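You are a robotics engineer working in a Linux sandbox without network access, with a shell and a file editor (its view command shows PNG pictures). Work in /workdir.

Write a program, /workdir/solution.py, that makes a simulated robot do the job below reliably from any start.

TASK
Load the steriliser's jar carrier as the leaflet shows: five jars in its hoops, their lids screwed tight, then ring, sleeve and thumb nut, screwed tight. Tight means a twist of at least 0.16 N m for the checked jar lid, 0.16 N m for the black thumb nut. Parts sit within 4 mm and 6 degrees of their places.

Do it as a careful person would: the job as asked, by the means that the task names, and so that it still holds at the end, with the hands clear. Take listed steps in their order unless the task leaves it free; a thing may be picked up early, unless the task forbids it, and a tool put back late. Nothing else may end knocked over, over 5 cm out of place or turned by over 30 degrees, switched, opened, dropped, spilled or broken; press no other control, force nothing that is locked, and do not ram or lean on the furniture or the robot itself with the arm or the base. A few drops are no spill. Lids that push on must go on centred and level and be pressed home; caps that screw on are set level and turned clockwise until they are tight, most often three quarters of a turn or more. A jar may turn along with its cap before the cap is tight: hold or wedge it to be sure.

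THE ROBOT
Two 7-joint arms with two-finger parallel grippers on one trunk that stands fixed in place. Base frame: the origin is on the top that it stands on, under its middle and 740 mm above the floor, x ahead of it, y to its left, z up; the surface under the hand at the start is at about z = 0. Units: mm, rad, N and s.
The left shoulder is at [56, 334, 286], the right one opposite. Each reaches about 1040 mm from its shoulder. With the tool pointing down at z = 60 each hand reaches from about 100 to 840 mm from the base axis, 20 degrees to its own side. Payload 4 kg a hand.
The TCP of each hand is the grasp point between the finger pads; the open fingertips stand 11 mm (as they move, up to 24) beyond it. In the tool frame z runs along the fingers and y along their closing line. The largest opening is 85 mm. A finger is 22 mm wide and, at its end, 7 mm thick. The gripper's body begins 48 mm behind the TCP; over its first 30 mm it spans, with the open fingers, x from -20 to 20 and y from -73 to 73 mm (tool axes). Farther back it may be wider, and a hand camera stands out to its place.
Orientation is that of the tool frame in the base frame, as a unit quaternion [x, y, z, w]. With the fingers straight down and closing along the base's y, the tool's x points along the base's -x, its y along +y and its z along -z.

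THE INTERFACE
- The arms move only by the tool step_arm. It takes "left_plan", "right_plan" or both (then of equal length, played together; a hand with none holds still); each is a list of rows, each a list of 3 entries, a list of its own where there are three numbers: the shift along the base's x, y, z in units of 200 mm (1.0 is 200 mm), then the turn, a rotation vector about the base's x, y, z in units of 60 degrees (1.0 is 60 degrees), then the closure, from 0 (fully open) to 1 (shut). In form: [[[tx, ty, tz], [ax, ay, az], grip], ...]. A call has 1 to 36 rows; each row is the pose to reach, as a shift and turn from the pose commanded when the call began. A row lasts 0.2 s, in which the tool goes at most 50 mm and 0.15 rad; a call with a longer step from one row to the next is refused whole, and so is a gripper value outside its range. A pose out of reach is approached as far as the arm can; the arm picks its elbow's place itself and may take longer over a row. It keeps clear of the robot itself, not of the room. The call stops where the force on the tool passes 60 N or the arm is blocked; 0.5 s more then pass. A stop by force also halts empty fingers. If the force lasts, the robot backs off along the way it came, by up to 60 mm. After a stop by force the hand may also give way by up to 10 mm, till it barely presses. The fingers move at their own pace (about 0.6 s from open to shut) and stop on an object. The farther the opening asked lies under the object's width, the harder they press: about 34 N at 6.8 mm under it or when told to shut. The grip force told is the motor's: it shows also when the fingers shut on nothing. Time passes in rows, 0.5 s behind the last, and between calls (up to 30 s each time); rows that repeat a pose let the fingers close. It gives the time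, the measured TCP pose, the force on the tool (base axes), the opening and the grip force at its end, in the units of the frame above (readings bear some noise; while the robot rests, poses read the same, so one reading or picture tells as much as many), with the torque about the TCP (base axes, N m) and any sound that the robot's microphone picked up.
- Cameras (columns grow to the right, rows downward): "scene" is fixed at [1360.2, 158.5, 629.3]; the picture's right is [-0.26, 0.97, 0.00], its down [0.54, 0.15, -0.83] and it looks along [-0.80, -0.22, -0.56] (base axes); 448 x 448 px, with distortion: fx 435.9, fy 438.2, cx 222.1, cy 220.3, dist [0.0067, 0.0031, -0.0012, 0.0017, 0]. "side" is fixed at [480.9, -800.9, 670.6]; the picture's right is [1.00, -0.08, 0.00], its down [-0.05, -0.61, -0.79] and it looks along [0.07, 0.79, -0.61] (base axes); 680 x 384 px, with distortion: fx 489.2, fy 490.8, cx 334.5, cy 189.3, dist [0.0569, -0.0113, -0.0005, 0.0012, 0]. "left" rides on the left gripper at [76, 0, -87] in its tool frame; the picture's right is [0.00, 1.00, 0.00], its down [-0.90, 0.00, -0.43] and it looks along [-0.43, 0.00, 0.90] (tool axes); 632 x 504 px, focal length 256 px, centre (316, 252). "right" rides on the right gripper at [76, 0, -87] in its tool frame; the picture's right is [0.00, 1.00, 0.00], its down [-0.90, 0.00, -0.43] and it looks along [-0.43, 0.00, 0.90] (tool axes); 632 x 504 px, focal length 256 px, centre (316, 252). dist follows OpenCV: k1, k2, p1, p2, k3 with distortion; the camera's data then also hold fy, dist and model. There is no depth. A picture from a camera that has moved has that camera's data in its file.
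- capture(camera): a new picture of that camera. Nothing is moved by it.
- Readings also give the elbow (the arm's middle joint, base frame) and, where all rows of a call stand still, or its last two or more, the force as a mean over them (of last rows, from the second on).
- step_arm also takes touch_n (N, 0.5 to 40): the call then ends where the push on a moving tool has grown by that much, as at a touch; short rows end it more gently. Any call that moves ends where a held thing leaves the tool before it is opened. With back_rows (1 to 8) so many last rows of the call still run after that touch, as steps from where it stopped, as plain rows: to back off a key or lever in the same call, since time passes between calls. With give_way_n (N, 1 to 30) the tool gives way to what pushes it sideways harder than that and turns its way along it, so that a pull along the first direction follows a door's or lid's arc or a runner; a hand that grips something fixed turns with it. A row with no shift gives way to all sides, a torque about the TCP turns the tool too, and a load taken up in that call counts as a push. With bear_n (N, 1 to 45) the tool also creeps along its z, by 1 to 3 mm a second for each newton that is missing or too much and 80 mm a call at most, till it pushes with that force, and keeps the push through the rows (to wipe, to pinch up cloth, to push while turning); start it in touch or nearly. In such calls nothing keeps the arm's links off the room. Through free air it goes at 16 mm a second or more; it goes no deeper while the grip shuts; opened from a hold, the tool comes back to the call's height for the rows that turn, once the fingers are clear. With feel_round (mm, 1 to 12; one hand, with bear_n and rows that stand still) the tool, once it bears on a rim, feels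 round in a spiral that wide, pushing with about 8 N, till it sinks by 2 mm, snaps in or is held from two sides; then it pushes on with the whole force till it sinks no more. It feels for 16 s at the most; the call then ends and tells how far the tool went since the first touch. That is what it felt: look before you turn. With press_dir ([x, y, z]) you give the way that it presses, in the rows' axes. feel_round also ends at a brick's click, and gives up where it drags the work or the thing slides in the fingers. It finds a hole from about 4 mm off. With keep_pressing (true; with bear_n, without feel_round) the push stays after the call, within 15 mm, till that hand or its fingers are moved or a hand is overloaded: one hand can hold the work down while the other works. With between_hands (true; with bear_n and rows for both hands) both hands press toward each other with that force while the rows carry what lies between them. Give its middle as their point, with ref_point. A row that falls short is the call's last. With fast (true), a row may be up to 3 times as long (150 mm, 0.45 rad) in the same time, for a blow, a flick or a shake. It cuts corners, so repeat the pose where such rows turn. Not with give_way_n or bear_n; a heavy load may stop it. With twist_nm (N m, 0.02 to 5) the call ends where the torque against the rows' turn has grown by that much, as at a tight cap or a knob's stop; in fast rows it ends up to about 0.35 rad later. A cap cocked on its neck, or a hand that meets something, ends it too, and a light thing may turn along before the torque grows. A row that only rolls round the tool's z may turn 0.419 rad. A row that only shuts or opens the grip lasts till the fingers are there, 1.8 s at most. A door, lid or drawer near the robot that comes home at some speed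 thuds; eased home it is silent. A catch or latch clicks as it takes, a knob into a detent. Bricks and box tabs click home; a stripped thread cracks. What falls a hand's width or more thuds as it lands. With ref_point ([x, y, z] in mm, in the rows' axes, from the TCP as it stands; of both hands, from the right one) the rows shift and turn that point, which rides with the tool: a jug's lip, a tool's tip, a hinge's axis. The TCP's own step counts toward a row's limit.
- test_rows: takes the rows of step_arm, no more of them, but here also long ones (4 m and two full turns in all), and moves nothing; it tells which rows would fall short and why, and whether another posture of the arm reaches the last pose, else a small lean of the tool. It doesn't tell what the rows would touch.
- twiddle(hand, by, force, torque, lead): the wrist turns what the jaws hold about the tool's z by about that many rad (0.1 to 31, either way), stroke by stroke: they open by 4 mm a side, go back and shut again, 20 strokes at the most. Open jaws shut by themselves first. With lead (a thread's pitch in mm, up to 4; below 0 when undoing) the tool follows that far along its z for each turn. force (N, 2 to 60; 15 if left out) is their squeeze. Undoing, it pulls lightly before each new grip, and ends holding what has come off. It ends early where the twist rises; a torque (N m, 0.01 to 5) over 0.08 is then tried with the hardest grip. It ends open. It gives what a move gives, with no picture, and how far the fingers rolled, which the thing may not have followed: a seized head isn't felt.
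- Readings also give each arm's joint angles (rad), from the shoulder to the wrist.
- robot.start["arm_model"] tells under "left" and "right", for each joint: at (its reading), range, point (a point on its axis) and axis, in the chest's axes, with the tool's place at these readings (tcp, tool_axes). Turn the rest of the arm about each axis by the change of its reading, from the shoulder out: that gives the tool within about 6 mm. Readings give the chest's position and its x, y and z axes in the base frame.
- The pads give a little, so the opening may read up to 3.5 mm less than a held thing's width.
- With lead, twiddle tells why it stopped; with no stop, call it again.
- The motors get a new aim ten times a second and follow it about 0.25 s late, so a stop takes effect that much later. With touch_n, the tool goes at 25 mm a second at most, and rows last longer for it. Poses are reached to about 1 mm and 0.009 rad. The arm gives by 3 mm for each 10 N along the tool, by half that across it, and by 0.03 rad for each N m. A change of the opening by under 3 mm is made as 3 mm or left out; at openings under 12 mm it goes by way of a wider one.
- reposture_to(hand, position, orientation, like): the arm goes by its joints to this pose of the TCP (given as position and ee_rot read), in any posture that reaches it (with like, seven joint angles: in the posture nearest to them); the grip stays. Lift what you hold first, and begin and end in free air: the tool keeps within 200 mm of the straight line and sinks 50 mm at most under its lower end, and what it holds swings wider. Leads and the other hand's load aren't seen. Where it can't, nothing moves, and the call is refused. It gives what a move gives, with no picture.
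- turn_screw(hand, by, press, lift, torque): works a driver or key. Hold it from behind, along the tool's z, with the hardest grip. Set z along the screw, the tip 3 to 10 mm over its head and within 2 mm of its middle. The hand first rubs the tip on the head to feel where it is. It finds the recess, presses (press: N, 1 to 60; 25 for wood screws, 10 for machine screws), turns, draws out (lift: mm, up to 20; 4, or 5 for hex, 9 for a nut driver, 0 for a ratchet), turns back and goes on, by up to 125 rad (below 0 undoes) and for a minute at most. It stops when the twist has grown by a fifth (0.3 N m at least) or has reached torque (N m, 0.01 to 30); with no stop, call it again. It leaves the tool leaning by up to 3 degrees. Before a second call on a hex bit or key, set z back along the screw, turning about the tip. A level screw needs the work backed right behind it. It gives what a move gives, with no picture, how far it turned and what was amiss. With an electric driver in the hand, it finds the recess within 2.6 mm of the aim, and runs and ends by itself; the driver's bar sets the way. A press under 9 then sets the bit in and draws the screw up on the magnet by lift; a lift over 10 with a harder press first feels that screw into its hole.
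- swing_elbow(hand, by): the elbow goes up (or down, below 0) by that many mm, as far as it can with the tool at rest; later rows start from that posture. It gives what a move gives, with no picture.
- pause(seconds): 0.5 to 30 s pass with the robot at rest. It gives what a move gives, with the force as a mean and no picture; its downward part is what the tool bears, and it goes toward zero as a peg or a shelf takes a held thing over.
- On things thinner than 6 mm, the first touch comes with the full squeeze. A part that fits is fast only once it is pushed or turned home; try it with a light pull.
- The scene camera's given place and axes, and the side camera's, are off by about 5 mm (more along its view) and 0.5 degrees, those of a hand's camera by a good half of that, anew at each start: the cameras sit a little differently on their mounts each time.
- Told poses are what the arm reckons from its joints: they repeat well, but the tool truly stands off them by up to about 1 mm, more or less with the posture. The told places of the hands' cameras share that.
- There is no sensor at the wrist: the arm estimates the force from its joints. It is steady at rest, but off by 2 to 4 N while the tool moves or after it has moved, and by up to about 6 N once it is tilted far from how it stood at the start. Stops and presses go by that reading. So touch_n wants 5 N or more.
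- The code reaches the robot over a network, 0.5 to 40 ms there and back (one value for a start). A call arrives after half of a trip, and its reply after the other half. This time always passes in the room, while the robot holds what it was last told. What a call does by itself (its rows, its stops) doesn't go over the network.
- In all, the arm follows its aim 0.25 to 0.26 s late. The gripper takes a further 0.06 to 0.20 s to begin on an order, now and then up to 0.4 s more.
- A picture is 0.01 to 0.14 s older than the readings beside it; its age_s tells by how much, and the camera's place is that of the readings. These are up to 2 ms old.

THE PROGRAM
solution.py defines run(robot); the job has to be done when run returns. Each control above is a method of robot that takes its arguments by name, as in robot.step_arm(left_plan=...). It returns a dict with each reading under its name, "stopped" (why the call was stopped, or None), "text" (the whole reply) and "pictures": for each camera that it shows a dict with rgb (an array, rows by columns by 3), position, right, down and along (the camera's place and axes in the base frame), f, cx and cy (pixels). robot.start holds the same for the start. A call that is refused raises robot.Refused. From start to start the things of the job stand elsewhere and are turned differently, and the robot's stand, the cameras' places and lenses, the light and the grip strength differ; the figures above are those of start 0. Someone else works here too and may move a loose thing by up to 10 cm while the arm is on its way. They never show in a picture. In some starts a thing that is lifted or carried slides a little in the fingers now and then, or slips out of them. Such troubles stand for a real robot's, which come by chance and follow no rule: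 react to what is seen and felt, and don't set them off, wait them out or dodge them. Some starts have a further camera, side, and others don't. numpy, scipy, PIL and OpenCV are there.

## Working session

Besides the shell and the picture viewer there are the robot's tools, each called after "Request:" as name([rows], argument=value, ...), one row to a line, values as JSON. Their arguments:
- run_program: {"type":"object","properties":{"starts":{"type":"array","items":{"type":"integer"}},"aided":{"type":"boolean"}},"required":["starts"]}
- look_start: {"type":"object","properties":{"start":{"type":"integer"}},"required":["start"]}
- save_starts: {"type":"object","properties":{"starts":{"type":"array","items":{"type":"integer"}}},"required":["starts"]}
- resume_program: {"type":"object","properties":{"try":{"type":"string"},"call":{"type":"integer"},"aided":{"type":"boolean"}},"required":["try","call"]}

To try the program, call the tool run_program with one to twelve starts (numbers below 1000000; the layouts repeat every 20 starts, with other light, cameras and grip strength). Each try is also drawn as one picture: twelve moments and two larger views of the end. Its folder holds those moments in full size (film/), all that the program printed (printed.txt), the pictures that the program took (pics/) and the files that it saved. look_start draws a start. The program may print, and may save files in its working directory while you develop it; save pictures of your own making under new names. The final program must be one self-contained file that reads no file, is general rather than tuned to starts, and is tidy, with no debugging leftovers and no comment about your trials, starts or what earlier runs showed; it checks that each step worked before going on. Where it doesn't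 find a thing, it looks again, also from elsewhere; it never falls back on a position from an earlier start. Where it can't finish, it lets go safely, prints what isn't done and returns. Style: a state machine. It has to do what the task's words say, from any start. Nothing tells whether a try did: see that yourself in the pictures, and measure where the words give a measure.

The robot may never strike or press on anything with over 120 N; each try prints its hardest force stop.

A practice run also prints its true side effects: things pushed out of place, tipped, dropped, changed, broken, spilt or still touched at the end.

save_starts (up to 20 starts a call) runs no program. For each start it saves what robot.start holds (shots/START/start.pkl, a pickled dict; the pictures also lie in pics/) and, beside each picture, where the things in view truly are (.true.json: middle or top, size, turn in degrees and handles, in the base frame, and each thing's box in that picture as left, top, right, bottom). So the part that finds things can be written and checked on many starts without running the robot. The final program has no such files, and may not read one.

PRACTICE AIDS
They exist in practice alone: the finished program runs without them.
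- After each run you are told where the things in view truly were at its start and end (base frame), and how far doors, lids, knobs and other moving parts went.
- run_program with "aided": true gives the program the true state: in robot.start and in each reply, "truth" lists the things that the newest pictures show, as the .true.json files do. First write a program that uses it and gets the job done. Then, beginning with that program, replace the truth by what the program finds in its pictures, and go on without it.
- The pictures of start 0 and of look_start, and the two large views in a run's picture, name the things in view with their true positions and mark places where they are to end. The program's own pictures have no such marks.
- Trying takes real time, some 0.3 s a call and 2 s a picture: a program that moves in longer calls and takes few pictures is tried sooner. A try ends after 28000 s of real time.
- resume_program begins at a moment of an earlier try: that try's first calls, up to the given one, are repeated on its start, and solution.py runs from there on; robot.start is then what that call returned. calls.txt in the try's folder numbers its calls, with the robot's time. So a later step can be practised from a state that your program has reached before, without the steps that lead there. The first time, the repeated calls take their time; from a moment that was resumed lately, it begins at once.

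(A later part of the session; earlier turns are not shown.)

```bash
cd /workdir && cat src/c_view.py src/d_find.py | head -c 29000
```

```text
# ---------------------------------------------------------------- pictures

def blur(image, sigma):
    return cv2.GaussianBlur(image, (0, 0), sigma)


def sample(image, u, v):
    """The image's values at two-dimensional arrays of columns and rows; zero outside."""
    u, v = np.asarray(u, np.float32), np.asarray(v, np.float32)
    return np.concatenate([cv2.remap(image, u[i:i + 30000], v[i:i + 30000], cv2.INTER_LINEAR)
                           for i in range(0, len(u), 30000)])


class View:
    """A picture of a hand's camera; mount is that camera's offset from its told place."""

    def __init__(self, picture, mount, opening):
        self.rgb, self.mount, self.opening = np.asarray(picture["rgb"], np.float32), mount, opening
        self.told = np.array(picture["position"], float), Rotation.from_matrix(
            np.array([picture[axis] for axis in ("right", "down", "along")]).T).as_matrix()
        self.focal, self.middle = float(picture["f"]), (float(picture["cx"]) - 0.5, float(picture["cy"]) - 0.5)
        self.edge_maps = {}
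        self.clear = self.beside_fingers()

    def camera(self, mount=None):
        mount = self.mount if mount is None else mount
        return self.told[0] + self.told[1] @ mount[:3], self.told[1] @ rot(mount[3:])

    def pixels(self, local):
        return local[..., :2] / np.maximum(local[..., 2:], 5) * self.focal + self.middle

    def project(self, points, mount=None):
        place, axes = self.camera(mount)
        return self.pixels((points - place) @ axes)

    def shows(self, point):
        return sample(self.clear, *self.project(point)[:, None, None])[0, 0] > 0.5

    def on_level(self, pixels, z):
        """Where the rays through these pixels meet the level z."""
        place, axes = self.camera()
        rays = np.concatenate([(pixels - self.middle) / self.focal, np.ones_like(pixels[..., :1])], -1) @ axes.T
        return place + rays * (z - place[2]) / np.minimum(rays[..., 2:], -1e-3)

    def fill(self, image, pixels, value):
        cv2.fillConvexPoly(image, cv2.convexHull(np.clip(pixels, -4000, 4000).round().astype(np.int32)), value)

    def beside_fingers(self):
        """One where the picture shows something else than the gripper."""
        clear = np.ones(self.rgb.shape[:2], np.float32)
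        y, tip = self.opening / 2, fingertip(self.opening)
        pad = [(x, y + out, tip - back) for x in (-11.5, 11.5) for out, back in ((0, 0), (8, 0), (0, 40), (15, 38))]
        link = [(x, *yz) for x in (-20, 20) for yz in ((y + 2, tip - 40), (y + 16, tip - 38), (y + 34, tip - 52),
                                                       (4, -80), (72, -80))]
        for part in pad, link:
            for mirror in vec(1, 1, 1), vec(1, -1, 1):
                local = (np.array(part) * mirror - LENS) @ LENS_AXES - self.mount[:3]
                self.fill(clear, self.pixels(local @ rot(self.mount[3:])), 0)
        clear[int(0.84 * len(clear)):] = 0
        return cv2.erode(clear, np.ones((5, 5)), borderValue=0)

    def beside(self, things):
        """One where the picture shows neither the gripper nor one of these things."""
        seen, (lens, axes) = self.clear.copy(), self.camera()
        for thing in things:
            centre, axis, radius, half = thing.cylinders()[0]
            rims = np.vstack([circle(centre + end * half * axis, axis, radius + 1, 16) for end in (-1, 1)])
            if ((rims - lens) @ axes[:, 2]).min() > 20:
                self.fill(seen, self.project(rims), 0)
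        return seen

    def edges(self, scale):
        """Slopes of light, redness and yellowness, and the run of edges, relative to the contrast round about."""
        scale = scale or (1.4 if self.told[0][2] > 295 else 2.8)
        if scale not in self.edge_maps:
            red, green, blue = np.moveaxis(blur(self.rgb, scale), -1, 0)
            light = (red + green + blue) / 3
            slopes = [np.gradient(layer)[::-1] for layer in (light, (red - green) / (light + 25),
                                                             (green - blue) / (light + 25))]
            slopes[0] = [slope / (light + 25) for slope in slopes[0]]
            maps, faint = [], (0.012 / scale) ** 2
            for x, y in slopes:
                contrast = np.sqrt(blur(x * x + y * y, 2.5 * scale) + faint)
                maps += [x / contrast, y / contrast]
            x, y = np.moveaxis(slopes, 1, 0)
            contrast = blur((x * x + y * y).sum(0), 2.5 * scale) + 3 * faint
            maps += [(x * x - y * y).sum(0) / contrast / 2, (x * y).sum(0) / contrast]
            self.edge_maps[scale] = np.dstack(maps[:4]), np.dstack(maps[4:])
        return self.edge_maps[scale]

    def along_edges(self, points, tangents, scale, seen):
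        """The four kinds of edge across short pieces of line (camera axes first), and their length in sight."""
        depth = np.maximum(points[2], 20)
        x, y = points[0] / depth, points[1] / depth
        nx, ny = tangents[1] - y * tangents[2], x * tangents[2] - tangents[0]
        length = np.sqrt(nx * nx + ny * ny) + 1e-6
        nx, ny = nx / length, ny / length
        u, v = x * self.focal + self.middle[0], y * self.focal + self.middle[1]
        a, b = (sample(maps, u, v) for maps in self.edges(scale))
        found = (a[..., 0] * nx + a[..., 1] * ny, a[..., 2] * nx + a[..., 3] * ny, b[..., 0] * nx + b[..., 1] * ny,
                 b[..., 2] * (nx * nx - ny * ny) + b[..., 3] * 2 * nx * ny)
        return found, sample(seen, u, v) * length * self.focal / depth * (points[2] > 20)

    def from_above(self, centre, half, step, hiding):
        """Brightness and validity of the picture, laid out on a level square."""
        offsets = np.arange(-half, half + step / 2, step)
        places = centre + np.stack(np.meshgrid(offsets, offsets, [0.0]), -1)[:, :, 0]
        u, v = np.moveaxis(self.project(places), -1, 0)
        return sample(self.rgb, u, v).mean(-1), sample(self.beside(hiding), u, v)


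def climb(score, start, spread, rounds=14, count=160, seed=0):
    """Finds the highest score near start by sampling ever more closely round the best tries."""
    random, best, spread = np.random.default_rng(seed), np.array(start, float), np.array(spread, float)
    middle, shape = best, np.diag(spread)
    for _ in range(rounds):
        tries = np.vstack([best, middle, middle + random.normal(size=(count, len(best))) @ shape])
        values = score(tries)
        elite = tries[np.argsort(-values)[:count // 8]]
        best, middle = elite[0], elite.mean(0)
        covariance = 0.8 * np.cov(elite.T) + 0.2 * shape.T @ shape + np.diag((0.004 * spread) ** 2)
        shape = np.linalg.cholesky(covariance).T
    return best, float(values.max())


# ---------------------------------------------------------------- the carrier, known by the holes in its plate

HOLES = np.array([(22 + 13.5 * k) * heading((j + k % 2 / 2) * FIFTH / (2 + k)) + UP * PLATE_TOP
                  for k in range(6) for j in range(10 + 5 * k)])


def dark_spots(view, centre, half, step, hiding=()):
    """How much each place at the plate's level looks like one of its holes, and whether it is in sight."""
    grey, seen = view.from_above(at_height(centre, PLATE_TOP), half, step, hiding)
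    grey = np.log(grey + 12)
    spots = blur(grey, 4.5 / step) - blur(grey, 1.6 / step)
    seen = (blur(seen, 3 / step) > 0.9).astype(np.float32)
    return spots * seen / np.sqrt(blur(spots ** 2 * seen, 8 / step) + 0.03 ** 2), seen


def hole_places(tries):
    """The holes, as complex numbers, for tries of x, y and yaw."""
    return (tries[:, :1] + 1j * tries[:, 1:2]) + np.exp(1j * tries[:, 2:]) * (HOLES[:, 0] + 1j * HOLES[:, 1])


def match_holes(view, guess, reach, turn, hiding=()):
    """The carrier near a guess in one view, how surely it is there, and the pixels of the holes seen."""
    half = PLATE_RADIUS + reach + 15
    spots, seen = dark_spots(view, guess.centre, half, 1.0, hiding)

    def score(tries):
        at = hole_places(tries) + half * (1 + 1j)
        return sample(spots, at.real, at.imag).sum(1) / np.sqrt(sample(seen, at.real, at.imag).sum(1) + 10)

    shifts = np.arange(-reach, reach + 0.1, 2.0)
    tries = np.stack(np.meshgrid(shifts, shifts, guess.yaw + np.arange(-turn, turn, 0.03)), -1).reshape(-1, 3)
    best, sureness = climb(score, tries[score(tries).argmax()], (1, 1, 0.015), 7, 64)
    at = hole_places(best[None])[0] + half * (1 + 1j)
    window = (np.arange(-3, 4) + 1j * np.arange(-3, 4)[:, None]).ravel()
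    window = window[np.abs(window) < 3.5]
    for _ in range(4):
        weight = np.maximum(sample(spots, (at[:, None] + window).real, (at[:, None] + window).imag), 0) ** 2
        at = at + weight @ window / (weight.sum(1) + 1e-6)
    found = np.flatnonzero(weight.max(1) > 2.5)
    places = np.column_stack([at.real - half, at.imag - half, np.full(len(at), PLATE_TOP)]) + guess.centre
    return Flat(*(guess.centre[:2] + best[:2]), best[2]), sureness, (found, view.project(places[found]))


def search_carrier(views, centre, half):
    """The surest carrier in a wide square, or None."""
    offsets = np.hypot(*np.meshgrid(*[np.arange(-104, 105, 2.0)] * 2))
    rings = np.cos(2 * np.pi * (offsets - 22) / 13.5) * (np.abs(offsets - 55.75) < 40.5)
    matches = []
    for view in views:
        fit = cv2.filter2D(dark_spots(view, centre, half, 2.0)[0], -1, rings, borderType=cv2.BORDER_CONSTANT)
        for _ in range(3):
            row, column = np.unravel_index(fit.argmax(), fit.shape)
            cv2.circle(fit, (int(column), int(row)), 4, 0, -1)
            guess = Flat(centre[0] + 2 * column - half, centre[1] + 2 * row - half, 0)
            matches.append(match_holes(view, guess, 4, FIFTH / 2)[:2])
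    carrier, sureness = max(matches, key=lambda match: match[1])
    return carrier if sureness > 9 else None


def calibrate(views, carrier):
    """Corrects the mount of one hand's camera by its views of the carrier; gives the carrier as it sees it."""
    matches = [(view, *match_holes(view, carrier, 18, 0.05)) for view in views]
    matches = [(view, *holes) for view, _, sureness, holes in matches if sureness > 9]
    if len(matches) < 2:
        raise Trouble("the carrier's holes could not be made out")

    def misses(x):
        holes, slack = Flat(*x[6:9]).to_base(HOLES), x[9:].reshape(-1, 3)
        errors = [(view.project(holes[found] + off, x[:6]) - pixels).ravel()
                  for (view, found, pixels), off in zip(matches, slack)]
        errors = np.r_[np.concatenate(errors) / 0.4, slack.ravel() / 0.2]
        return np.r_[errors / (1 + errors ** 2 / 2) ** 0.25, x[:3] / vec(1.6, 1.6, 3.4), x[3:6] / 0.004]

    x = least_squares(misses, np.r_[views[0].mount, carrier.centre[:2], carrier.yaw, np.zeros(3 * len(matches))],
                      x_scale="jac", max_nfev=40).x
    views[0].mount[:] = x[:6]
    for view in views:
        view.clear = view.beside_fingers()
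    calibrate.dbg=(len(matches),[len(m[1]) for m in matches],np.median(np.abs(misses(x)))*0.5,x[9:].reshape(-1,3))
    return Flat(*x[6:9])


# ---------------------------------------------------------------- the round parts, known by their outlines

NEAR, FAR, SIDE = range(3)
FINE, MEDIUM, COARSE = 0.7, 1.4, None


class Outline:
    """The edges of a round part.

    Each is given as (NEAR or FAR arc, or SIDE lines; height above the foot, or its span; radius; the end from
    which alone it shows, or 0; how light, redness and yellowness typically step outwards; how plain it is).
    """

    def __init__(self, look, density):
        rows, (size, height) = [], SIZES[look.split()[-1]]
        for arc, z, radius, end, *weights in EDGES[look]:
            low, high = z if arc == SIDE else (z, z)
            count = max(int((high - low if arc == SIDE else 3.2 * radius) * density / size), 4)
            for t in (np.arange(count) + 0.5) / count:
                level = low + (high - low) * t - height / 2
                if arc == SIDE:
                    rows += [(level, radius, 0, way, 0, 0, way * (high - low) / count, end, *weights)
                             for way in (-1, 1)]
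                elif arc == NEAR:
                    rows += [(level, radius, 0, 2 * t - 1, 0, 2 / count, 0, end, *weights)]
                else:
                    rows += [(level, radius, 2 * np.pi * t, 1 - 2 * t, 2 * np.pi / count, -2 / count, 0, end, *weights)]
        self.table = np.array(rows, np.float32).T
        self.weights = self.table[8:]

    def pieces(self, view, centres, axes):
        """Points and tangents in the camera's axes, for many poses at once."""
        level, radius, angle, by_limb, sweep, sweep_by_limb, rise, end = self.table[:8]
        place, frame = view.camera()
        centres, axes = ((centres - place) @ frame).astype(np.float32), (axes @ frame).astype(np.float32)
        above = -(centres * axes).sum(1, keepdims=True)
        facing = -centres - above * axes + np.float32(1e-3)
        away = np.linalg.norm(facing, axis=1, keepdims=True)
        facing /= away
        centres, axes, facing, beside = (a.T[..., None] for a in (centres, axes, facing, np.cross(axes, facing)))
        limb = np.arccos(np.minimum(radius / away, 1))
        angle = angle + by_limb * limb
        cos, sin = radius * np.cos(angle), radius * np.sin(angle)
        tangents = (cos * beside - sin * facing) * (sweep + sweep_by_limb * limb) + rise * axes * (limb > 0)
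        return centres + level * axes + cos * facing + sin * beside, tangents * ((above - level) * end >= 0)


EDGES = {
    "jar": [(NEAR, 66, 23.5, 0, 1.1, -.8, -.9, .6), (FAR, 66, 23.5, 1, 1.1, -1.1, -1.1, .8),
            (FAR, 66, 20.4, 1, -.5, .6, .7, .3), (FAR, 51.5, 23.5, 1, .8, -.4, -.3, .4),
            (NEAR, 44.2, 24.6, 0, 1.2, -1, -.4, .7), (NEAR, 3.5, 24.5, 0, -.4, .7, .4, .3),
            (NEAR, 2.5, 27, 0, 1, -.8, -.8, .8), (SIDE, (3, 51), 27.2, 0, .2, -.4, -.5, .5)],
    "lying jar": [(NEAR, 66, 23.4, 0, -.1, .4, .6, .4), (FAR, 66, 23.5, 1, .6, -.6, -.7, .7),
                  (NEAR, 52, 23.5, 0, -.5, .4, .4, .3), (NEAR, 44.2, 24.4, 0, .8, -.7, -.5, .5),
                  (NEAR, 4.5, 22.7, 0, .7, -.2, -.3, .4), (FAR, 4.5, 23, -1, .6, -.9, -.6, .4),
                  (NEAR, 1.5, 26.3, 0, .4, -.5, -.5, .3), (SIDE, (3, 51), 27.2, 0, .2, -.3, -.5, .7),
                  (SIDE, (6, 44), 24.7, 0, 0, .6, -.1, .3), (SIDE, (57, 66), 23.3, 0, -.7, .4, 0, .4)],
    "lid": [(NEAR, 10.4, 25.9, 1, 1.2, -1, -.5, .7), (FAR, 10.4, 25.9, 1, 1, -.4, -1.1, .6),
            (NEAR, .7, 26.2, 0, -.5, 1, -.6, .6), (SIDE, (0, 10.5), 26.5, 0, 0, .6, -.7, .3)],
    "sleeve": [(NEAR, 39.5, 4.4, 1, -1.2, .7, -.1, .8), (FAR, 39.5, 4.4, 1, -1.1, .7, 0, .7),
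               (NEAR, 40, 10, 0, 1, -.8, -.7, .7), (FAR, 40, 10.1, 1, .9, -.5, -.2, .7),
               (NEAR, 0, 9.7, 0, -.4, .7, .6, .5), (SIDE, (0, 40), 9.8, 0, -.1, .4, .4, .5)],
    "lying sleeve": [(NEAR, 40, 10, 0, -.9, .6, 0, .6), (FAR, 40, 10, 1, -.4, .5, .3, .3),
                     (NEAR, 0, 10, 0, .9, -.6, 0, .6), (FAR, 0, 10, -1, .4, -.5, -.3, .3),
                     (SIDE, (0, 40), 9.8, 0, .8, -.1, .3, .5)],
    "nut": [(NEAR, 17.2, 3.9, 1, -1.2, -.4, -.5, .8), (FAR, 17.2, 3.9, 1, -1.2, -.2, -.4, .7),
            (NEAR, 16.5, 15.2, 0, .3, -.7, -.7, .3), (FAR, 16, 15.2, 1, -.7, -.7, -.8, .6),
            (NEAR, 1.5, 15, 0, -.6, -.3, -.4, .3), (SIDE, (0, 17), 15.3, 0, -.7, -.5, -.6, .5)],
    "ring": [(NEAR, 22.3, 4, 1, -1.2, .3, .2, .8), (FAR, 22.3, 4, 1, -1.2, .3, .2, .8),
             (NEAR, 22, 11, 1, 1, -.6, -.5, .6), (FAR, 22, 11.3, 1, .8, -.8, -.8, .5),
             (NEAR, 3.3, 57.4, 1, -1.1, 1, 1, .7), (FAR, 3.3, 57.4, 1, -1, 1, 1, .7),
             (NEAR, 3.3, 74.2, 1, 1.1, -1.1, -1.1, .9), (FAR, 3.3, 74.2, 1, 1.1, -1.1, -1.1, .8)],
    "post": [(NEAR, 20.2, 3, 1, .3, -.2, -.2, .4), (FAR, 20.4, 3, 1, .3, -.5, -.5, .6),
             (SIDE, (0, 18), 3.7, 0, 0, 0, 0, .5)]}
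OUTLINES = {(look, fine): Outline(look, 8 if fine else 2.2) for look in EDGES for fine in (False, True)}


def agreement(look, sights, centres, axes, scale=FINE):
    """How well the pictures show a part's edges for each pose: about one where it is, zero elsewhere."""
    outline = OUTLINES[look, scale == FINE]
    total, usual = np.zeros(len(centres)), np.full(len(centres), 30.0)
    for view, seen in sights:
        pixels = view.project(centres)
        near = np.flatnonzero((np.abs(pixels / view.middle - 1) < 1.15).all(1))
        if len(near):
            found, length = view.along_edges(*outline.pieces(view, centres[near], axes[near]), scale, seen)
            total[near] += sum((edge * length) @ weight for edge, weight in zip(found, outline.weights))
            usual[near] += length @ (outline.weights ** 2).sum(0)
    return total / usual


def freedom(shifts=(), turns=()):
    """The ways in which a pose may vary, each as long as it is likely to."""
    return np.array([np.r_[shift, 0, 0, 0] for shift in shifts] + [np.r_[0, 0, 0, turn] for turn in turns])


def fit(thing, sights, ways, scale=FINE, rounds=12, count=120):
    """The pose near the thing's that agrees best with the pictures, and how well."""
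    def poses(tries):
        change = tries @ ways
        return thing.centre + change[:, :3], Rotation.from_rotvec(change[:, 3:]).apply(thing.axis)

    def score(tries):
        return agreement(thing.look, sights, *poses(tries), scale) - 0.002 * (tries ** 2).sum(1)

    best, value = climb(score, np.zeros(len(ways)), np.ones(len(ways)), rounds, count)
    centres, axes = poses(best[None])
    return Thing(thing.kind, centres[0], axes[0], thing.spin), value


def refit(thing, sights, ways):
    """Fits to blurred edges first and then to sharp ones."""
    rounds = 4 + len(ways)
    return fit(fit(thing, sights, ways, MEDIUM, rounds, 80)[0], sights, 0.45 * ways, FINE, rounds, 80)


def in_sight(view, thing, others):
    """Where the picture shows neither the gripper nor anything that stands in front of the thing."""
    lens = view.camera()[0]
    return view.beside([other for other in others if other is not thing
                        and norm(other.top - lens) < norm(thing.top - lens)])


# ---------------------------------------------------------------- straight edges: board, leaflet, spokes

def stitches(corners, weights, spacing):
    """Points and tangents along the lines from corner to corner, and how the edge there looks."""
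    rows = []
    for a, b in zip(np.array(corners, float), np.array(corners[1:], float)):
        count = int(norm(b - a) / spacing) + 1
        rows += [np.r_[a + (b - a) * (k + 0.5) / count, (b - a) / count, weights] for k in range(count)]
    return np.array(rows, np.float32).T


BOARD_EDGES = stitches([(*(BOARD_HALF - 1) * signs, BOARD_TOP) for signs in
                        ((-1, -1), (1, -1), (1, 1), (-1, 1), (-1, -1))], (-.3, -.1, -.55, .55), 22)
LEAFLET_EDGES = stitches([(-210, 38, 265), (-210, -95, 3), (210, -95, 3), (210, 38, 265)], (1, -1.1, -1.1, .8), 18)
SPOKE_EDGES = np.hstack([stitches([rot(k * FIFTH * UP) @ (x, 3.6 * side, 0) for x in (17, 54)[::-side]],
                                  (1, -1, -1, .7), 6) for k in range(5) for side in (-1, 1)])


def line_agreement(edges, sights, places, yaws, scale):
    """How well the pictures show these edges for each place and turn about the vertical."""
    turns = Rotation.from_rotvec(np.outer(yaws, UP)).as_matrix()
    total, usual = 0, 100
    for view, seen in sights:
        lens, frame = view.camera()
        local = (frame.T @ turns).astype(np.float32)
        points = local @ edges[:3] + ((places - lens) @ frame).astype(np.float32)[..., None]
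        found, length = view.along_edges(*(a.transpose(1, 0, 2) for a in (points, local @ edges[3:6])), scale, seen)
        total = total + sum((edge * length) @ weight for edge, weight in zip(found, edges[6:]))
        usual = usual + length @ (edges[6:] ** 2).sum(0)
    return total / np.sqrt(usual) / np.sqrt(len(sights))


def search_flat(edges, views, centre, yaws, alongs, acrosses):
    """The board or the leaflet: first the line it stands along, then its place on that line."""
    sights = [(view, view.clear) for view in views]

    def score(tries, scale=MEDIUM):
        at = complex(*centre[:2]) + (tries[:, 0] + 1j * tries[:, 1]) * np.exp(1j * tries[:, 2])
        return line_agreement(edges, sights, np.column_stack([at.real, at.imag, 0 * at.real]), tries[:, 2], scale)

    def better(start):
        tries = start + np.outer(alongs, (1, 0, 0))
        rough, _ = climb(score, tries[score(tries).argmax()], (8, 4, 0.02), 6, 64)
        return climb(lambda tries: score(tries, FINE), rough, (2, 1.5, 0.005), 6, 64)

    tries = np.stack(np.meshgrid([0.0], acrosses, yaws), -1).reshape(-1, 3)
    (along, side, yaw), value = max(map(better, peaks(tries * (1, 1, 300), score(tries), 20, 5) / (1, 1, 300)),
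                                    key=lambda result: result[1])
    return Flat(*(centre + rot(yaw * UP) @ (along, side, 0))[:2], yaw), value


def peaks(places, values, apart, count):
    """The best places, each at some distance from the better ones."""
    kept, values = [], values.copy()
    while len(kept) < count and values.max() > -np.inf:
        kept.append(places[values.argmax()])
        values[np.linalg.norm(places[:, :3] - kept[-1][:3], axis=1) < apart] = -np.inf
    return np.array(kept)


def find_furniture(world, views):
    """Finds the board under the carrier and the leaflet behind it."""
    board, sure = search_flat(BOARD_EDGES, views, world.carrier.centre, np.arange(0, np.pi, 0.015),
                              np.arange(-250, 251, 5.0), np.arange(-90, 91, 5.0))
    if heading(board.yaw + np.pi / 2) @ board.centre > 0:
        board.yaw -= np.pi
    leaflet, surer = search_flat(LEAFLET_EDGES, views, board.to_base((0, 330, 0)),
                                 board.yaw + np.arange(-0.5, 0.5, 0.018), np.arange(-300, 301, 5.0),
                                 np.arange(-100, 140, 4.0))
    if sure < 10 or surer < 16:
        raise Trouble("the board or the leaflet could not be made out")
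    world.board, world.leaflet, world.pegs = board, leaflet, [board.to_base((320, 10, 0))]


def spokes_turn(ring, sights):
    """The ring's turn about the vertical."""
    yaws = np.arange(0, FIFTH, 0.01)
    places = np.tile(ring.foot + UP * RING_THICKNESS, (len(yaws), 1))
    return float(yaws[line_agreement(SPOKE_EDGES, sights, places, yaws, FINE).argmax()])


# ---------------------------------------------------------------- looking for parts

AXES = np.eye(3)


def astride(world, kind, places):
    """Centres and axes of a flat part that leans from the table on the board's edge."""
    radius, height = SIZES[kind]
    local = world.board.to_local(places)[:, :2]
    beyond = np.abs(local) - BOARD_HALF
    out = np.maximum(beyond, 0) + 1e-3 * (beyond == beyond.max(1, keepdims=True))
    away = np.linalg.norm(out, axis=1)
    out = np.pad(np.sign(local) * out / away[:, None], ((0, 0), (0, 1))) @ rot(world.board.yaw * UP).T
    tilt = np.full(len(places), 0.4)
    for _ in range(4):
        tilt = np.arctan2(BOARD_TOP, away - height / 2 * np.sin(tilt) + radius * np.cos(tilt))
    sin, cos = np.sin(tilt)[:, None], np.cos(tilt)[:, None]
    return places * (1, 1, 0) + UP * (radius * sin + height / 2 * cos), UP * cos + out * sin


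def resting_poses(world, look, places):
    """Centres and axes that a part may have at these places."""
    kind = look.split()[-1]
    radius, height = SIZES[kind]
    inside = -box_distance(world.board.to_local(places)[:, :2], BOARD_HALF)
    floor = places + np.outer(inside > 0, UP * BOARD_TOP)
    if look != kind:
        axes = np.array([heading(a) for a in np.arange(0, np.pi * (2 if kind == "jar" else 1), np.pi / 9)])
        return np.repeat(floor + UP * radius, len(axes), axis=0), np.tile(axes, (len(places), 1))
    poses = [(floor + UP * height / 2, np.tile(UP, (len(places), 1)))]
    if kind in ("lid", "nut"):
        poses.append(astride(world, kind, places[(inside < 2) & (inside > -radius)]))
    return tuple(np.vstack(column) for column in zip(*poses))


def at_rest(world, thing, sights):
    """The best fit among the poses near the thing's in which it would plainly rest, and how well it fits."""
    inside, results = world.within_board(thing.centre), []
    for floor in {BOARD_TOP * (inside > margin) for margin in (-4, 4)}:
        if thing.look != thing.kind:
            lying = Thing(thing.kind, at_height(thing.centre, floor + thing.radius), at_height(thing.axis, 0))
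            results.append(refit(lying, sights, freedom(AXES[:2] * 1.5, [UP * 0.03])))
        else:
            level = Thing(thing.kind, at_height(thing.centre, floor + thing.height / 2))
            results.append(refit(level, sights, freedom(AXES[:2] * 2.5)))
    if thing.kind == "lid" and -thing.radius < inside < 3:
        def poses(tries):
            return astride(world, thing.kind, np.pad(tries, ((0, 0), (0, 1))))

        best, value = climb(lambda tries: agreement(thing.look, sights, *poses(tries)), thing.centre[:2], (2, 2), 7, 64)
        results.append((Thing(thing.kind, *(column[0] for column in poses(best[None]))), value))
    return max(results, key=lambda result: result[1])


def sights_of(thing, views, others):
    """The nearest views that show the thing, each with what of it is not hidden."""
    views = sorted((view for view in views if view.shows(thing.centre)),
                   key=lambda view: norm(view.camera()[0] - thing.centre))
    return [(view, in_sight(view, thing, others)) for view in views[:5]]


def settle(world, thing, views, others):
    """Fits a loose part to the views, and tells how well it fits."""
    sights, give = sights_of(thing, views, others), 0.07 if thing.kind in ("lid", "nut") else 0.02
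    if not sights:
        return thing, 0.0
    if thing.look != thing.kind:
        ways = freedom(AXES * vec(3, 3, 1), [UP * 0.12])
    else:
        ways = freedom(AXES * vec(2.5, 2.5, 1.5), AXES[:2] * give)
    thing, _ = fit(thing, sights, ways, COARSE, 7, 80)
    thing, value = refit(thing, sights, freedom(AXES * 1.3, np.array(across(thing.axis)) * 1.3 * give))
    resting, resting_value = at_rest(world, thing, sights)
    if resting_value > (0.96 if thing.kind == "nut" and thing.tilt > 0.2 else 0.76) * value:
        thing, value = resting, resting_value
    if thing.kind == "ring":
        thing.spin = spokes_turn(thing, sights)
    return thing, value


def candidates(world, look, views, count, others, places):
    """Fits of parts that look like this at the likeliest of the places, each with how well it fits."""
    kind = look.split()[-1]
    centres, axes = resting_poses(world, look, places)
    sights = [(view, view.clear) for view in views]
    values = np.concatenate([agreement(look, sights, centres[i:i + 4000], axes[i:i + 4000], COARSE)
                             for i in range(0, len(centres), 4000)])
    guesses = [Thing(kind, pose[:3], pose[3:])
               for pose in peaks(np.hstack([centres, axes]), values, 0.8 * SIZES[kind][0] + 6, count)]
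    if look == "lying jar":
        guesses += [Thing(kind, guess.centre + shift * guess.axis, -guess.axis) for guess in guesses
                    for shift in (-6, 6)]
    return [settle(world, guess, views, others) for guess in guesses]


def free_places(world, kind, step, others, around, reach):
    """A grid of places on and beside the board, or round a place, that nothing else takes up."""
    half = (540, 290) if around is None else (reach, reach)
    places = np.stack(np.meshgrid(*(np.arange(-h, h, step) for h in half), [0.0]), -1).reshape(-1, 3)
    places = world.board.to_base(places + (0, 20, 0)) if around is None else places + at_height(around, 0)
    free = (world.leaflet_distance(places + UP * 10) > 0) & (places[:, 0] > 40)
    for centre, radius in [(world.carrier.centre, PLATE_RADIUS)] + [(t.centre, t.radius) for t in others]:
        free &= np.linalg.norm(places[:, :2] - centre[:2], axis=1) > radius + 0.5 * min(SIZES[kind])
    return places[free]


def search_parts(world, kind, views, count, others, around=None, reach=0):
    """Up to count loose parts of a kind, the surest first."""
    fits, kept = [], []
    for look, coarser, least in (kind, 1.0, 0.52), ("lying " + kind, 1.4, 0.66):
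        places = free_places(world, kind, coarser * (3 if SIZES[kind][0] < 20 else 4), others, around, reach)
        if look in EDGES and len(places) and sum(margin > 0.3 for _, margin in fits) < count:
            found = candidates(world, look, views, count + (3 if around is None else 1), others, places)
            fits = [(thing, value - least) for thing, value in found] + fits
    for thing, margin in sorted(fits, key=lambda result: -result[1]):
        if margin > 0 and all(gap(thing.centre, other.centre) > 1.3 * other.radius for other in kept):
            thing.value=margin
            kept.append(thing)
    return kept[:count]


def measure_fitted(world, thing, views):
    """
```

```bash
cd /workdir && cat src/c_view.py src/d_find.py | tail -c +29001; cat dev/log.py dev/mk.sh dev/sl.sh
```

```text
Fits a part that sits in the carrier to the views, and tells how well it fits."""
    sights = sights_of(thing, views, [other for other in world.fitted() if other.kind != "ring"])
    if not sights:
        return thing, 0.0
    level = Thing(thing.kind, thing.centre, UP, thing.spin)
    found, value = refit(level, sights, freedom(AXES * vec(1.6, 1.6, 1.2)))
    if thing.kind == "ring":
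        found.spin = spokes_turn(found, sights)
    return found, value


def measure_post(world, views):
    """Where the post's top is, and how well that fits."""
    post = Thing("post", at_height(world.carrier.centre, POST_TOP - SIZES["post"][1] / 2))
    found, value = fit(post, [(view, view.clear) for view in views], freedom(AXES[:2] * 1.2))
    return at_height(found.centre, 0), value


def measure_held(thing, view, R):
    """Fits a thing between the pads, where it can only slide and pivot, and tells how well it fits."""
    ways = freedom([2 * R[:, 0], 0.3 * R[:, 1], 2.5 * R[:, 2]], [0.05 * R[:, 1]])
    sights = [(view, view.clear)]
    found, value = refit(fit(thing, sights, 1.5 * ways, COARSE, 8, 80)[0], sights, ways)
    near, near_value = refit(thing, sights, 0.3 * ways)
    if near_value > 0.85 * value:
        found, value = near, near_value
    if thing.kind == "ring":
        found.spin = spokes_turn(found, sights)
    return found, value


# ---------------------------------------------------------------- keeping the picture of the table up to date

def locate_carrier(world, views):
    """Finds the carrier anywhere on the table."""
    if world.fitted():
        return
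    carrier = search_carrier(views, vec(480, -30, 0), 320)
    if carrier is None:
        raise Trouble("the carrier is not found")
    world.carrier, world.post = carrier, carrier.centre


def track_carrier(world, views):
    """Measures the carrier where it is believed to be."""
    if not world.of("ring", True):
        matches = [match_holes(view, world.carrier, 6, 0.06, world.fitted())[:2] for view in views]
        sureness = vec(*(max(sureness - 5, 0) for _, sureness in matches))
        if not sureness.any():
            raise Trouble("the carrier is no longer where it was")
        world.carrier = Flat(*np.average([(*flat.centre[:2], flat.yaw) for flat, _ in matches], 0, sureness))
        world.post = world.carrier.centre
    if not world.free_slots("lid") and world.free_slots("nut"):
        measure_post(world, views)


def read_carrier(world, views):
    """Measures the parts in the carrier."""
    for thing in world.fitted():
        found, value = measure_fitted(world, thing, views)
        if value > 0.3 and not world.covered(thing):
            thing.adopt(found)


def find_parts(world, views):
    """Finds the parts that are not yet in the carrier."""
    known = world.fitted()
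    for kind in "ring", "jar", "lid", "nut", "sleeve":
        if world.free_slots(kind):
            known += search_parts(world, kind, views, len(world.free_slots(kind)), known)
    world.things = known

import time as _time, os as _os, json as _json, pickle as _pickle, traceback as _tb
np.set_printoptions(precision=2,suppress=True,linewidth=250)
_T0=_time.time(); _TRUTH=[]; _REC=[]; _JOB=[]
KN={'small rillettes jar':'jar','checked jar lid':'lid','clamping ring':'ring','wooden sleeve':'sleeve','black thumb nut':'nut','jar carrier':'carrier','leaflet':'leaflet','jar board':'board'}
def LOG(*a):
    with open('log.txt','a') as f: print('%5.0f'%(_time.time()-_T0),*a,file=f)
def _f(v): return '['+' '.join('%.1f'%x for x in v)+']'
def _th(t): return dict(kind=t.kind,centre=t.centre.tolist(),axis=t.axis.tolist(),spin=t.spin,slot=t.slot,tight=t.tight)
def _state():
    j=_JOB[0]; w=j.world; fl=lambda f:None if f is None else (*f.centre[:2].tolist(),f.yaw)
    return dict(things=[_th(t) for t in w.things],carrier=fl(w.carrier),board=fl(w.board),leaflet=fl(w.leaflet),mounts={h.side:h.mount.tolist() for h in j.rig.hands},hand=j.hand.side,
        load=None if j.hand.load not in w.things else w.things.index(j.hand.load),carried=None if j.hand.load is None else _th(j.hand.carried),state=getattr(j,'_now',''))
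_call=Rig.call
def _logged(self,name,**kw):
    try: r=_call(self,name,**kw)
    except Trouble as e:
        LOG('   REFUSED',name,e); raise
    n=getattr(self.robot,'_n',0)
    h=kw.get('hand') or ('left' if 'left_plan' in kw else 'right' if 'right_plan' in kw else None)
    if h:
        R=Rotation.from_quat(r[h+'_ee_rot']).as_matrix(); H=self.hands[h=='right']
        ex=[l.split('; the commanded')[0][:120] for l in r['text'].split('\n') if not l.startswith(('left_','right_','time','chest')) and 'allow' not in l]
        lr=H.link_room(H.joints[None],H.other.joints)[0]
        LOG('   #%d'%n,name[:4],h[0],'t%.0f'%r['time'],_f(r[h+'_position']),'yaw %.0f tilt %.1f'%(np.degrees(bearing(-R[:,0])),np.degrees(angle_between(R[:,2],-UP))),'Fz',r[h+'_wrist_force'][2],'Tz',r[h+'_torque'][2],'w',r[h+'_gripper_width'],r[h+'_gripper_force'],
            ' '.join('%s=%s'%(k,v) for k,v in kw.items() if k not in ('hand','position','like','orientation','left_plan','right_plan')),'LINKROOM %.0f'%lr if lr<3 else '',*ex)
    else:
        _TRUTH[:]=[dict(t,k=KN[t['name']]) for t in r.get('truth',[]) if t['name'] in KN]; H=self.hands[kw['camera']=='right']
        _REC.append(dict(_state(),n=n,cam=kw['camera'],truth=list(_TRUTH),opening=H.opening,R=H.pose[1].tolist())); _json.dump(_REC,open('rec.json','w'))
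        LOG('   #%d'%n,'capture',len(_REC)-1)
    return r
Rig.call=_logged
def _err(t,kind=None):
    c=[o for o in _TRUTH if o['k']==(kind or t.kind)]
    if not c: return ''
    o=min(c,key=lambda o:norm(vec(*o['centre'])-t.centre)); e=t.centre-vec(*o['centre'][:2],np.mean(o['foot_top_z']))
    return 'err%s tilt%d'%(_f(e),o['tilt'])+(' spin%.1f'%((np.degrees(t.spin)-o['yaw']-90+36)%72-36) if kind or t.kind=='ring' else '')
def _wrap(name,show):
    f=globals()[name]
    def g(*a,**k):
        r=f(*a,**k)
        try: s=show(r,*a)
        except Exception as e: s='logerr %r'%e
        if s: LOG(' ',name,s)
        return r
    globals()[name]=g
_wrap('search_parts',lambda r,w,kind,*a:' | '.join('%s v%.2f %s'%(t,t.value,_err(t) if len(a)>3 else '') for t in r) or 'no '+kind)
_wrap('measure_held',lambda r,t,*a:'%s v%.2f d%s %s'%(r[0],r[1],_f(r[0].centre-t.centre),_err(r[0])))
_wrap('measure_fitted',lambda r,w,t,*a:'%s%s z%.1f v%.2f d%s %s'%(t.kind,t.slot,r[0].foot[2],r[1],_f(r[0].centre-t.centre),_err(r[0])))
_wrap('measure_post',lambda r,w,*a:'v%.2f d%s'%(r[1],_f(r[0]-w.carrier.centre)))
_wrap('match_holes',lambda r,v,g,reach,*a:reach==6 and 's%.1f d%s %.1f %s'%(r[1],_f((r[0].centre-g.centre)[:2]),np.degrees(r[0].yaw-g.yaw),_err(Thing('post',at_height(r[0].centre,91.5),UP,r[0].yaw),'carrier')))
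def _state_wrap(name):
    f=getattr(Job,name)
    def g(self):
        self._now=name; x=''
        if name=='fetch': t=self.transfer; x='%s %s -> %s slot %s lean %.0f'%(t.hand.side,t.thing,t.goal,t.goal.slot,np.degrees(angle_between(t.pose[1][:,2],-t.thing.axis)))
        LOG('STATE',name,x)
        if name=='choose': _pickle.dump(_state(),open('state_%d.pkl'%getattr(self.rig.robot,'_n',0),'wb'))
        try: return f(self)
        except Trouble as e: LOG('TROUBLE',name,e); raise
    g.__name__=name; setattr(Job,name,g)
for _n in 'survey inspect choose fetch carry set_down insert screw_lid tighten_lid turn_ring screw_nut recover leave'.split(): _state_wrap(_n)
def run(robot):
    j=Job(robot); _JOB.append(j)
    if 'RESUME' in globals(): RESUME(j)
    try: j.run()
    except Exception: LOG('CRASH',_tb.format_exc()); raise
    finally: LOG('END troubles',j.troubles)
#!/bin/bash
cd /workdir; cat src/*.py dev/log.py $@ > solution.py; python3 -m pyflakes solution.py 2>/dev/null | head; python3 -c "import ast;ast.parse(open('/workdir/solution.py').read())"; wc -l solution.py
#!/bin/bash
d=runs/$(ls /workdir/runs | tail -1); [ -n "$2" ] && d=runs/$2
grep -v "capture" /workdir/$d/log.txt | grep -E "$1" | sed "s/'bear_n'/b/; s/'twist_nm'/tw/; s/'touch_n'/tn/; s/step //; s/\.0,/,/g; s/\.0\]/]/g; s/the force on the tool changed by.*/touch/; s/  */ /g; s/stopped in row/STOP/; s/(.* hand)//"
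```

```bash
cd /workdir && cat src/e_plan.py
```

```text
# ---------------------------------------------------------------- planning how a part is taken and carried

# Height of the grip above the part's foot, how far the fingertips pass that, and the opening on the way in.
GRIPS = {"jar": (46, 8, 75), "lid": (6, 4, 66), "ring": (18, 4, 45), "sleeve": (26, 4, 40), "nut": (9, 4, 50)}
STROKE = 1.2
CLEARANCE = 7.0
RAISES = 17, 70, 240
RETREAT = 55.0


def grasp_pose(world, thing, R):
    """The tool's pose, with these axes, in which the pads lie on the thing; None where there is no room."""
    level, overlap, opening = GRIPS[thing.kind]
    lean = -float(R[:, 0] @ thing.axis)
    corner = np.clip(25 * lean, -7, 7) if thing.flat else 0
    if not thing.flat:
        level += (thing.height / 2 - level) * abs(lean)
    p = thing.foot + level * thing.axis - R @ (corner, 0, fingertip(thing.grip_width) - overlap)
    for lift in np.arange(0, 3.1, 0.5):
        pose = p + lift * (thing.axis if thing.flat else UP), R
        if min(room(world, [pose], opening)[0], room(world, [pose], thing.grip_width, [thing])[0]) > 1.4:
            return pose
    return None


def room(world, poses, opening, skip=()):
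    """The gripper's distance from the nearest thing in each pose."""
    hand = hand_spheres(opening)
    points = np.array([p + hand[:, :3] @ R.T for p, R in poses])
    return (world.distance(points, skip) - hand[:, 3]).min(1)


def looking_poses(pose, side):
    """Two poses on the way to a grasp from which the thing is measured."""
    p, R = pose
    return [(p - 110 * R[:, 2] + 45 * side * R[:, 1], R), (p - 55 * R[:, 2], R)]


def turned(pose, angle, about):
    """A tool pose turned about the vertical through a place."""
    return about + rot(angle * UP) @ (pose[0] - about), rot(angle * UP) @ pose[1]


def thinned(poses, shift=28.0, turn=0.14):
    """Evenly paced poses along the same path, which start and end slowly."""
    dense = [p for a, b in zip(poses, poses[1:]) for p in between(a, b, steps_between(a, b, shift / 7, turn / 7))]
    kept = [poses[0]]
    for i, (pose, after) in enumerate(zip(dense, dense[1:])):
        ease = min(1, 0.35 + min(i, len(dense) - i) / 20)
        if steps_between(kept[-1], after, shift * ease, turn) > 1:
            kept.append(pose)
    return kept[1:] + [poses[-1]]


class Carry:
    """The ways of taking a held thing to a goal, just above what lies between, so that a slip does no harm."""

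    def __init__(self, hand, load, goal):
        self.hand, self.world, self.load, self.goal = hand, hand.world, load, goal
        self.reach = load.radius if load.look == load.kind else math.hypot(load.radius, load.height / 2)
        self.way = None

    def endings(self, start, held):
        """Turns about the vertical, the best first, each with the poses that set the thing down."""
        goal, kind, thing = self.goal, self.goal.kind, held.moved(start[1], start[0])
        righting = swing(thing.axis, UP if goal.tilt < 0.1 else at_height(thing.axis, 0))
        if goal.tilt > 0.1:
            turns = wrap(bearing(goal.axis) - bearing(thing.axis)) + np.pi * np.arange(-1, 2)
        elif kind == "ring" and goal.fitted:
            turns = (goal.spin - thing.spin) % FIFTH + FIFTH * np.arange(-4, 4)
        else:
            turns = np.radians(np.arange(-240, 241, 15))
        skip = [self.load, "floor"] + [t for t in self.world.fitted() if kind == "lid" and t.slot == goal.slot]
        skip += ["carrier"] * (goal.fitted and ENTRIES[kind] == POST_TOP)
        options = []
        for turn in turns:
            R = rot(turn * UP) @ righting @ start[1]
            poses = [(goal.centre - R @ held.centre, R)]
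            if goal.fitted and kind in SCREWED_DOWN:
                poses += [turned(poses[0], angle, goal.centre) for angle in (-STROKE / 2, -STROKE)]
            poses.append((poses[-1][0] - RETREAT * R[:, 2], poses[-1][1]))
            free = room(self.world, poses, goal.grip_width + 10, skip).min()
            if free > 2 and room(self.world, poses[:1], goal.grip_width, [self.load] + skip[2:])[0] > -1:
                options.append((0.4 * abs(turn) + 0.4 * max(12 - free, 0), turn, righting, poses))
        return [option[1:] for option in sorted(options, key=lambda option: option[0])]

    def path(self, start, held, turn, righting):
        """Poses from the start to just above the goal, and by how much the hand's size made them higher."""
        world, shell = self.world, held.shell()
        if self.way is None:
            self.way = world.low_way(start[0] + start[1] @ held.centre, self.goal.centre,
                                     max(self.reach, held.grip_width / 2 + 14) + 6, [self.load],
                                     self.hand.chain.shoulder)
        along = np.r_[0, np.linalg.norm(np.diff(self.way, axis=0), axis=1).cumsum()]
        share = np.linspace(0, 1, int(max(along[-1] / 10, (abs(turn) + norm(rotvec(righting))) / 0.07)) + 2)
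        axes = [rot(turn * k * UP) @ rot(rotvec(righting) * k) @ start[1] for k in np.clip(share * 1.15, 0, 1)]
        places = np.column_stack([np.interp(share * along[-1], along, w) for w in (*self.way.T, 0 * along)])
        ground = world.relief(places, self.reach + 6, [self.load])
        ground += np.where(ground > BOARD_TOP, 3, 0)
        places -= [R @ held.centre for R in axes]
        lowest = places[:, 2] = ground + CLEARANCE - [(shell @ R[2]).min() for R in axes]
        for _ in range(30):
            tight = room(world, list(zip(places, axes)), held.grip_width, [self.load]) < 4
            if not tight.any():
                break
            places[tight, 2] += 8
        raised = (places[:, 2] - lowest).max()
        apart = np.abs(share[:, None] - share) * max(along[-1], 40)
        places[:, 2] = (places[:, 2] - 2.5 * np.maximum(apart - 10, 0)).max(1)
        return thinned([start, (at_height(start[0], places[0, 2]), start[1]), *zip(places, axes)]), raised

    def options(self, start, held, most_raised, count):
        """Paths that end within the arm's reach, each with the poses that follow it."""
        for turn, righting, ending in self.endings(start, held):
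            if self.hand.posture_for(ending)[0] is None:
                continue
            path, raised = self.path(start, held, turn, righting)
            if raised <= most_raised:
                yield path, ending
            count -= 1
            if not count:
                return

    def posture(self, grasp, side, most_raised):
        """The posture at the first look from which the whole transfer can be made, or None."""
        for path, ending in self.options(grasp, self.load.held_from(grasp), most_raised, 4):
            posture = self.hand.posture_for(looking_poses(grasp, side) + [grasp] + path[1::2] + ending)[0]
            if posture is not None:
                return posture
        return None


class Transfer:
    """One part's way from where it is to a goal: its slot in the carrier, or a free place on the board."""

    def __init__(self, hand, thing, goal, pose, side, posture):
        self.hand, self.thing, self.goal, self.pose, self.side, self.posture = hand, thing, goal, pose, side, posture


class Planner:
    """Chooses hand, grasp and path. What cannot be fitted straight from above is first stood on the board."""

    def __init__(self, rig):
        self.rig, self.world = rig, rig.world
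        self.random, self.variety = np.random.default_rng(0), 0.0
        self.effort = 0

    def plan(self, things):
        """The transfer to be made next with one of these things, or None; awkward ones are tried last."""
        things = sorted(things, key=lambda thing: gap(thing.centre, self.world.carrier.centre))
        for self.effort in range(len(RAISES)):
            for planner in self.fitting, self.standing, self.laying:
                for thing in things:
                    transfer = planner(thing)
                    if not transfer and thing.look == "lying sleeve":
                        thing.axis = -thing.axis
                        transfer = planner(thing)
                    if transfer:
                        return transfer
        return None

    def hands_for(self, thing):
        """The hands that may take a thing, the nearer first."""
        near, far = sorted(self.rig.hands, key=lambda hand: gap(hand.chain.shoulder, thing.centre))
        farther = gap(far.chain.shoulder, thing.centre) - gap(near.chain.shoulder, thing.centre)
        return [near, far] if farther < 230 or self.effort else [near]

    def fitting(self, thing):
        if thing.tilt > 0.07:
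            return None
        goals = [self.world.seat(thing.kind, slot) for slot in self.world.free_slots(thing.kind)]
        first = self.world.leaflet.centre if thing.kind == "jar" else self.hands_for(thing)[0].chain.shoulder
        return self.transfer(thing, [0], sorted(goals, key=lambda goal: gap(goal.centre, first)), None)

    def standing(self, thing):
        goals = [Thing(thing.kind, spot + UP * thing.height / 2) for spot in self.spots(thing)]
        leans = [0, 15, 30, 45, 60] if thing.look == thing.kind else [45, 60, 72][:2 + self.effort]
        return self.transfer(thing, leans, goals, self.fitting)

    def laying(self, thing):
        """A lying thing that cannot be stood up where it is is first laid somewhere handier."""
        if thing.look == thing.kind:
            return None
        shoulder = self.hands_for(thing)[0].chain.shoulder
        goals = [Thing(thing.kind, spot + UP * thing.radius, way * np.cross(UP, spot - shoulder))
                 for spot in self.spots(thing) for way in (1, -1)]
        return self.transfer(thing, [90, 105, 120, 135], goals, self.standing)

    def leads_on(self, thing, goal, planner):
        """Whether the next transfer could be planned with the thing at this goal."""
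        present = Thing(thing.kind, thing.centre, thing.axis, thing.spin)
        thing.adopt(goal)
        try:
            return planner(thing) is not None
        finally:
            thing.adopt(present)

    def spots(self, thing):
        """Free places on the board: the handiest for one arm, then the handiest for both."""
        world = self.world
        local = np.stack(np.meshgrid(*(np.arange(-h, h, 10.0) for h in BOARD_HALF), [BOARD_TOP]), -1).reshape(-1, 3)
        places, inside = world.board.to_base(local), -box_distance(local[:, :2], BOARD_HALF)
        size = thing.radius if thing.look == thing.kind else thing.height / 2 + 10
        free = np.min([world.distance(places + UP * z, [thing, "floor"]) for z in (5, 40)], axis=0) - size
        cost = (np.linalg.norm(places - thing.centre, axis=1) + 5 * np.maximum(55 - free, 0)
                + 5 * np.maximum(size + 40 - inside, 0) + 2 * np.maximum(130 - world.leaflet_distance(places), 0))
        cost[(free < 14) | (inside < size + 8)] = np.inf
        reaches = [np.linalg.norm(places[:, :2] - hand.chain.shoulder[:2], axis=1) for hand in self.rig.hands]
        strain = [4 * np.maximum(np.maximum(400 - reach, reach - 640), 0) for reach in reaches]
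        return [*peaks(places, -cost - np.minimum(*strain), 70, 3), *peaks(places, -cost - np.maximum(*strain), 70, 3)]

    def grasps(self, hand, thing, lean):
        """Grasps of the thing that the hand can reach, the best first."""
        if thing.tilt < 0.07:
            yaws = np.radians(np.arange(0, 360, 15))
        else:
            yaws = bearing(thing.axis) + np.radians([0, 180, 15, -15, 165, 195] + [35, -35, 145, 215] * thing.flat)
        found, opening = [], GRIPS[thing.kind][2]
        for yaw, pitch in itertools.product(yaws, {lean, -lean}):
            R = swing(UP, thing.axis) @ tool(yaw, math.radians(pitch))
            pose = grasp_pose(self.world, thing, R) if R[2, 2] < -0.3 else None
            if pose is None or not len(hand.chain.postures(*pose)):
                continue
            for side in 1, -1:
                poses = looking_poses(pose, side)
                cost = hand.posture_for(poses + [pose])[1] if room(self.world, poses, opening).min() > 8 else math.inf
                if cost < math.inf:
                    free = room(self.world, [pose], opening, [thing, "floor"])[0]
                    cost += self.variety * self.random.random()
                    found.append((cost + 0.4 * max(14 - free, 0) + 6 * abs(R[2, 1]), pose, side))
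                    break
        return [grasp[1:] for grasp in sorted(found, key=lambda grasp: grasp[0])]

    def transfer(self, thing, leans, goals, next_planner):
        """The first workable transfer, with the least lean of the hand against the thing's axis."""
        hands, dead_ends = self.hands_for(thing), []
        carries = [Carry(hand, thing, goal) for hand in hands for goal in goals]
        for lean in leans:
            for hand in hands:
                grasps = self.grasps(hand, thing, lean)
                for carry in (carry for carry in carries if carry.hand is hand and carry.goal not in dead_ends):
                    for pose, side in grasps[:3] + grasps[3::4]:
                        posture = carry.posture(pose, side, RAISES[self.effort])
                        if posture is None:
                            continue
                        if next_planner is None or self.leads_on(thing, carry.goal, next_planner):
                            return Transfer(hand, thing, carry.goal, pose, side, posture)
                        dead_ends.append(carry.goal)
                        break
        return None
```

```bash
cd /workdir && dev/mk.sh
```

```text
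2021 solution.py
```

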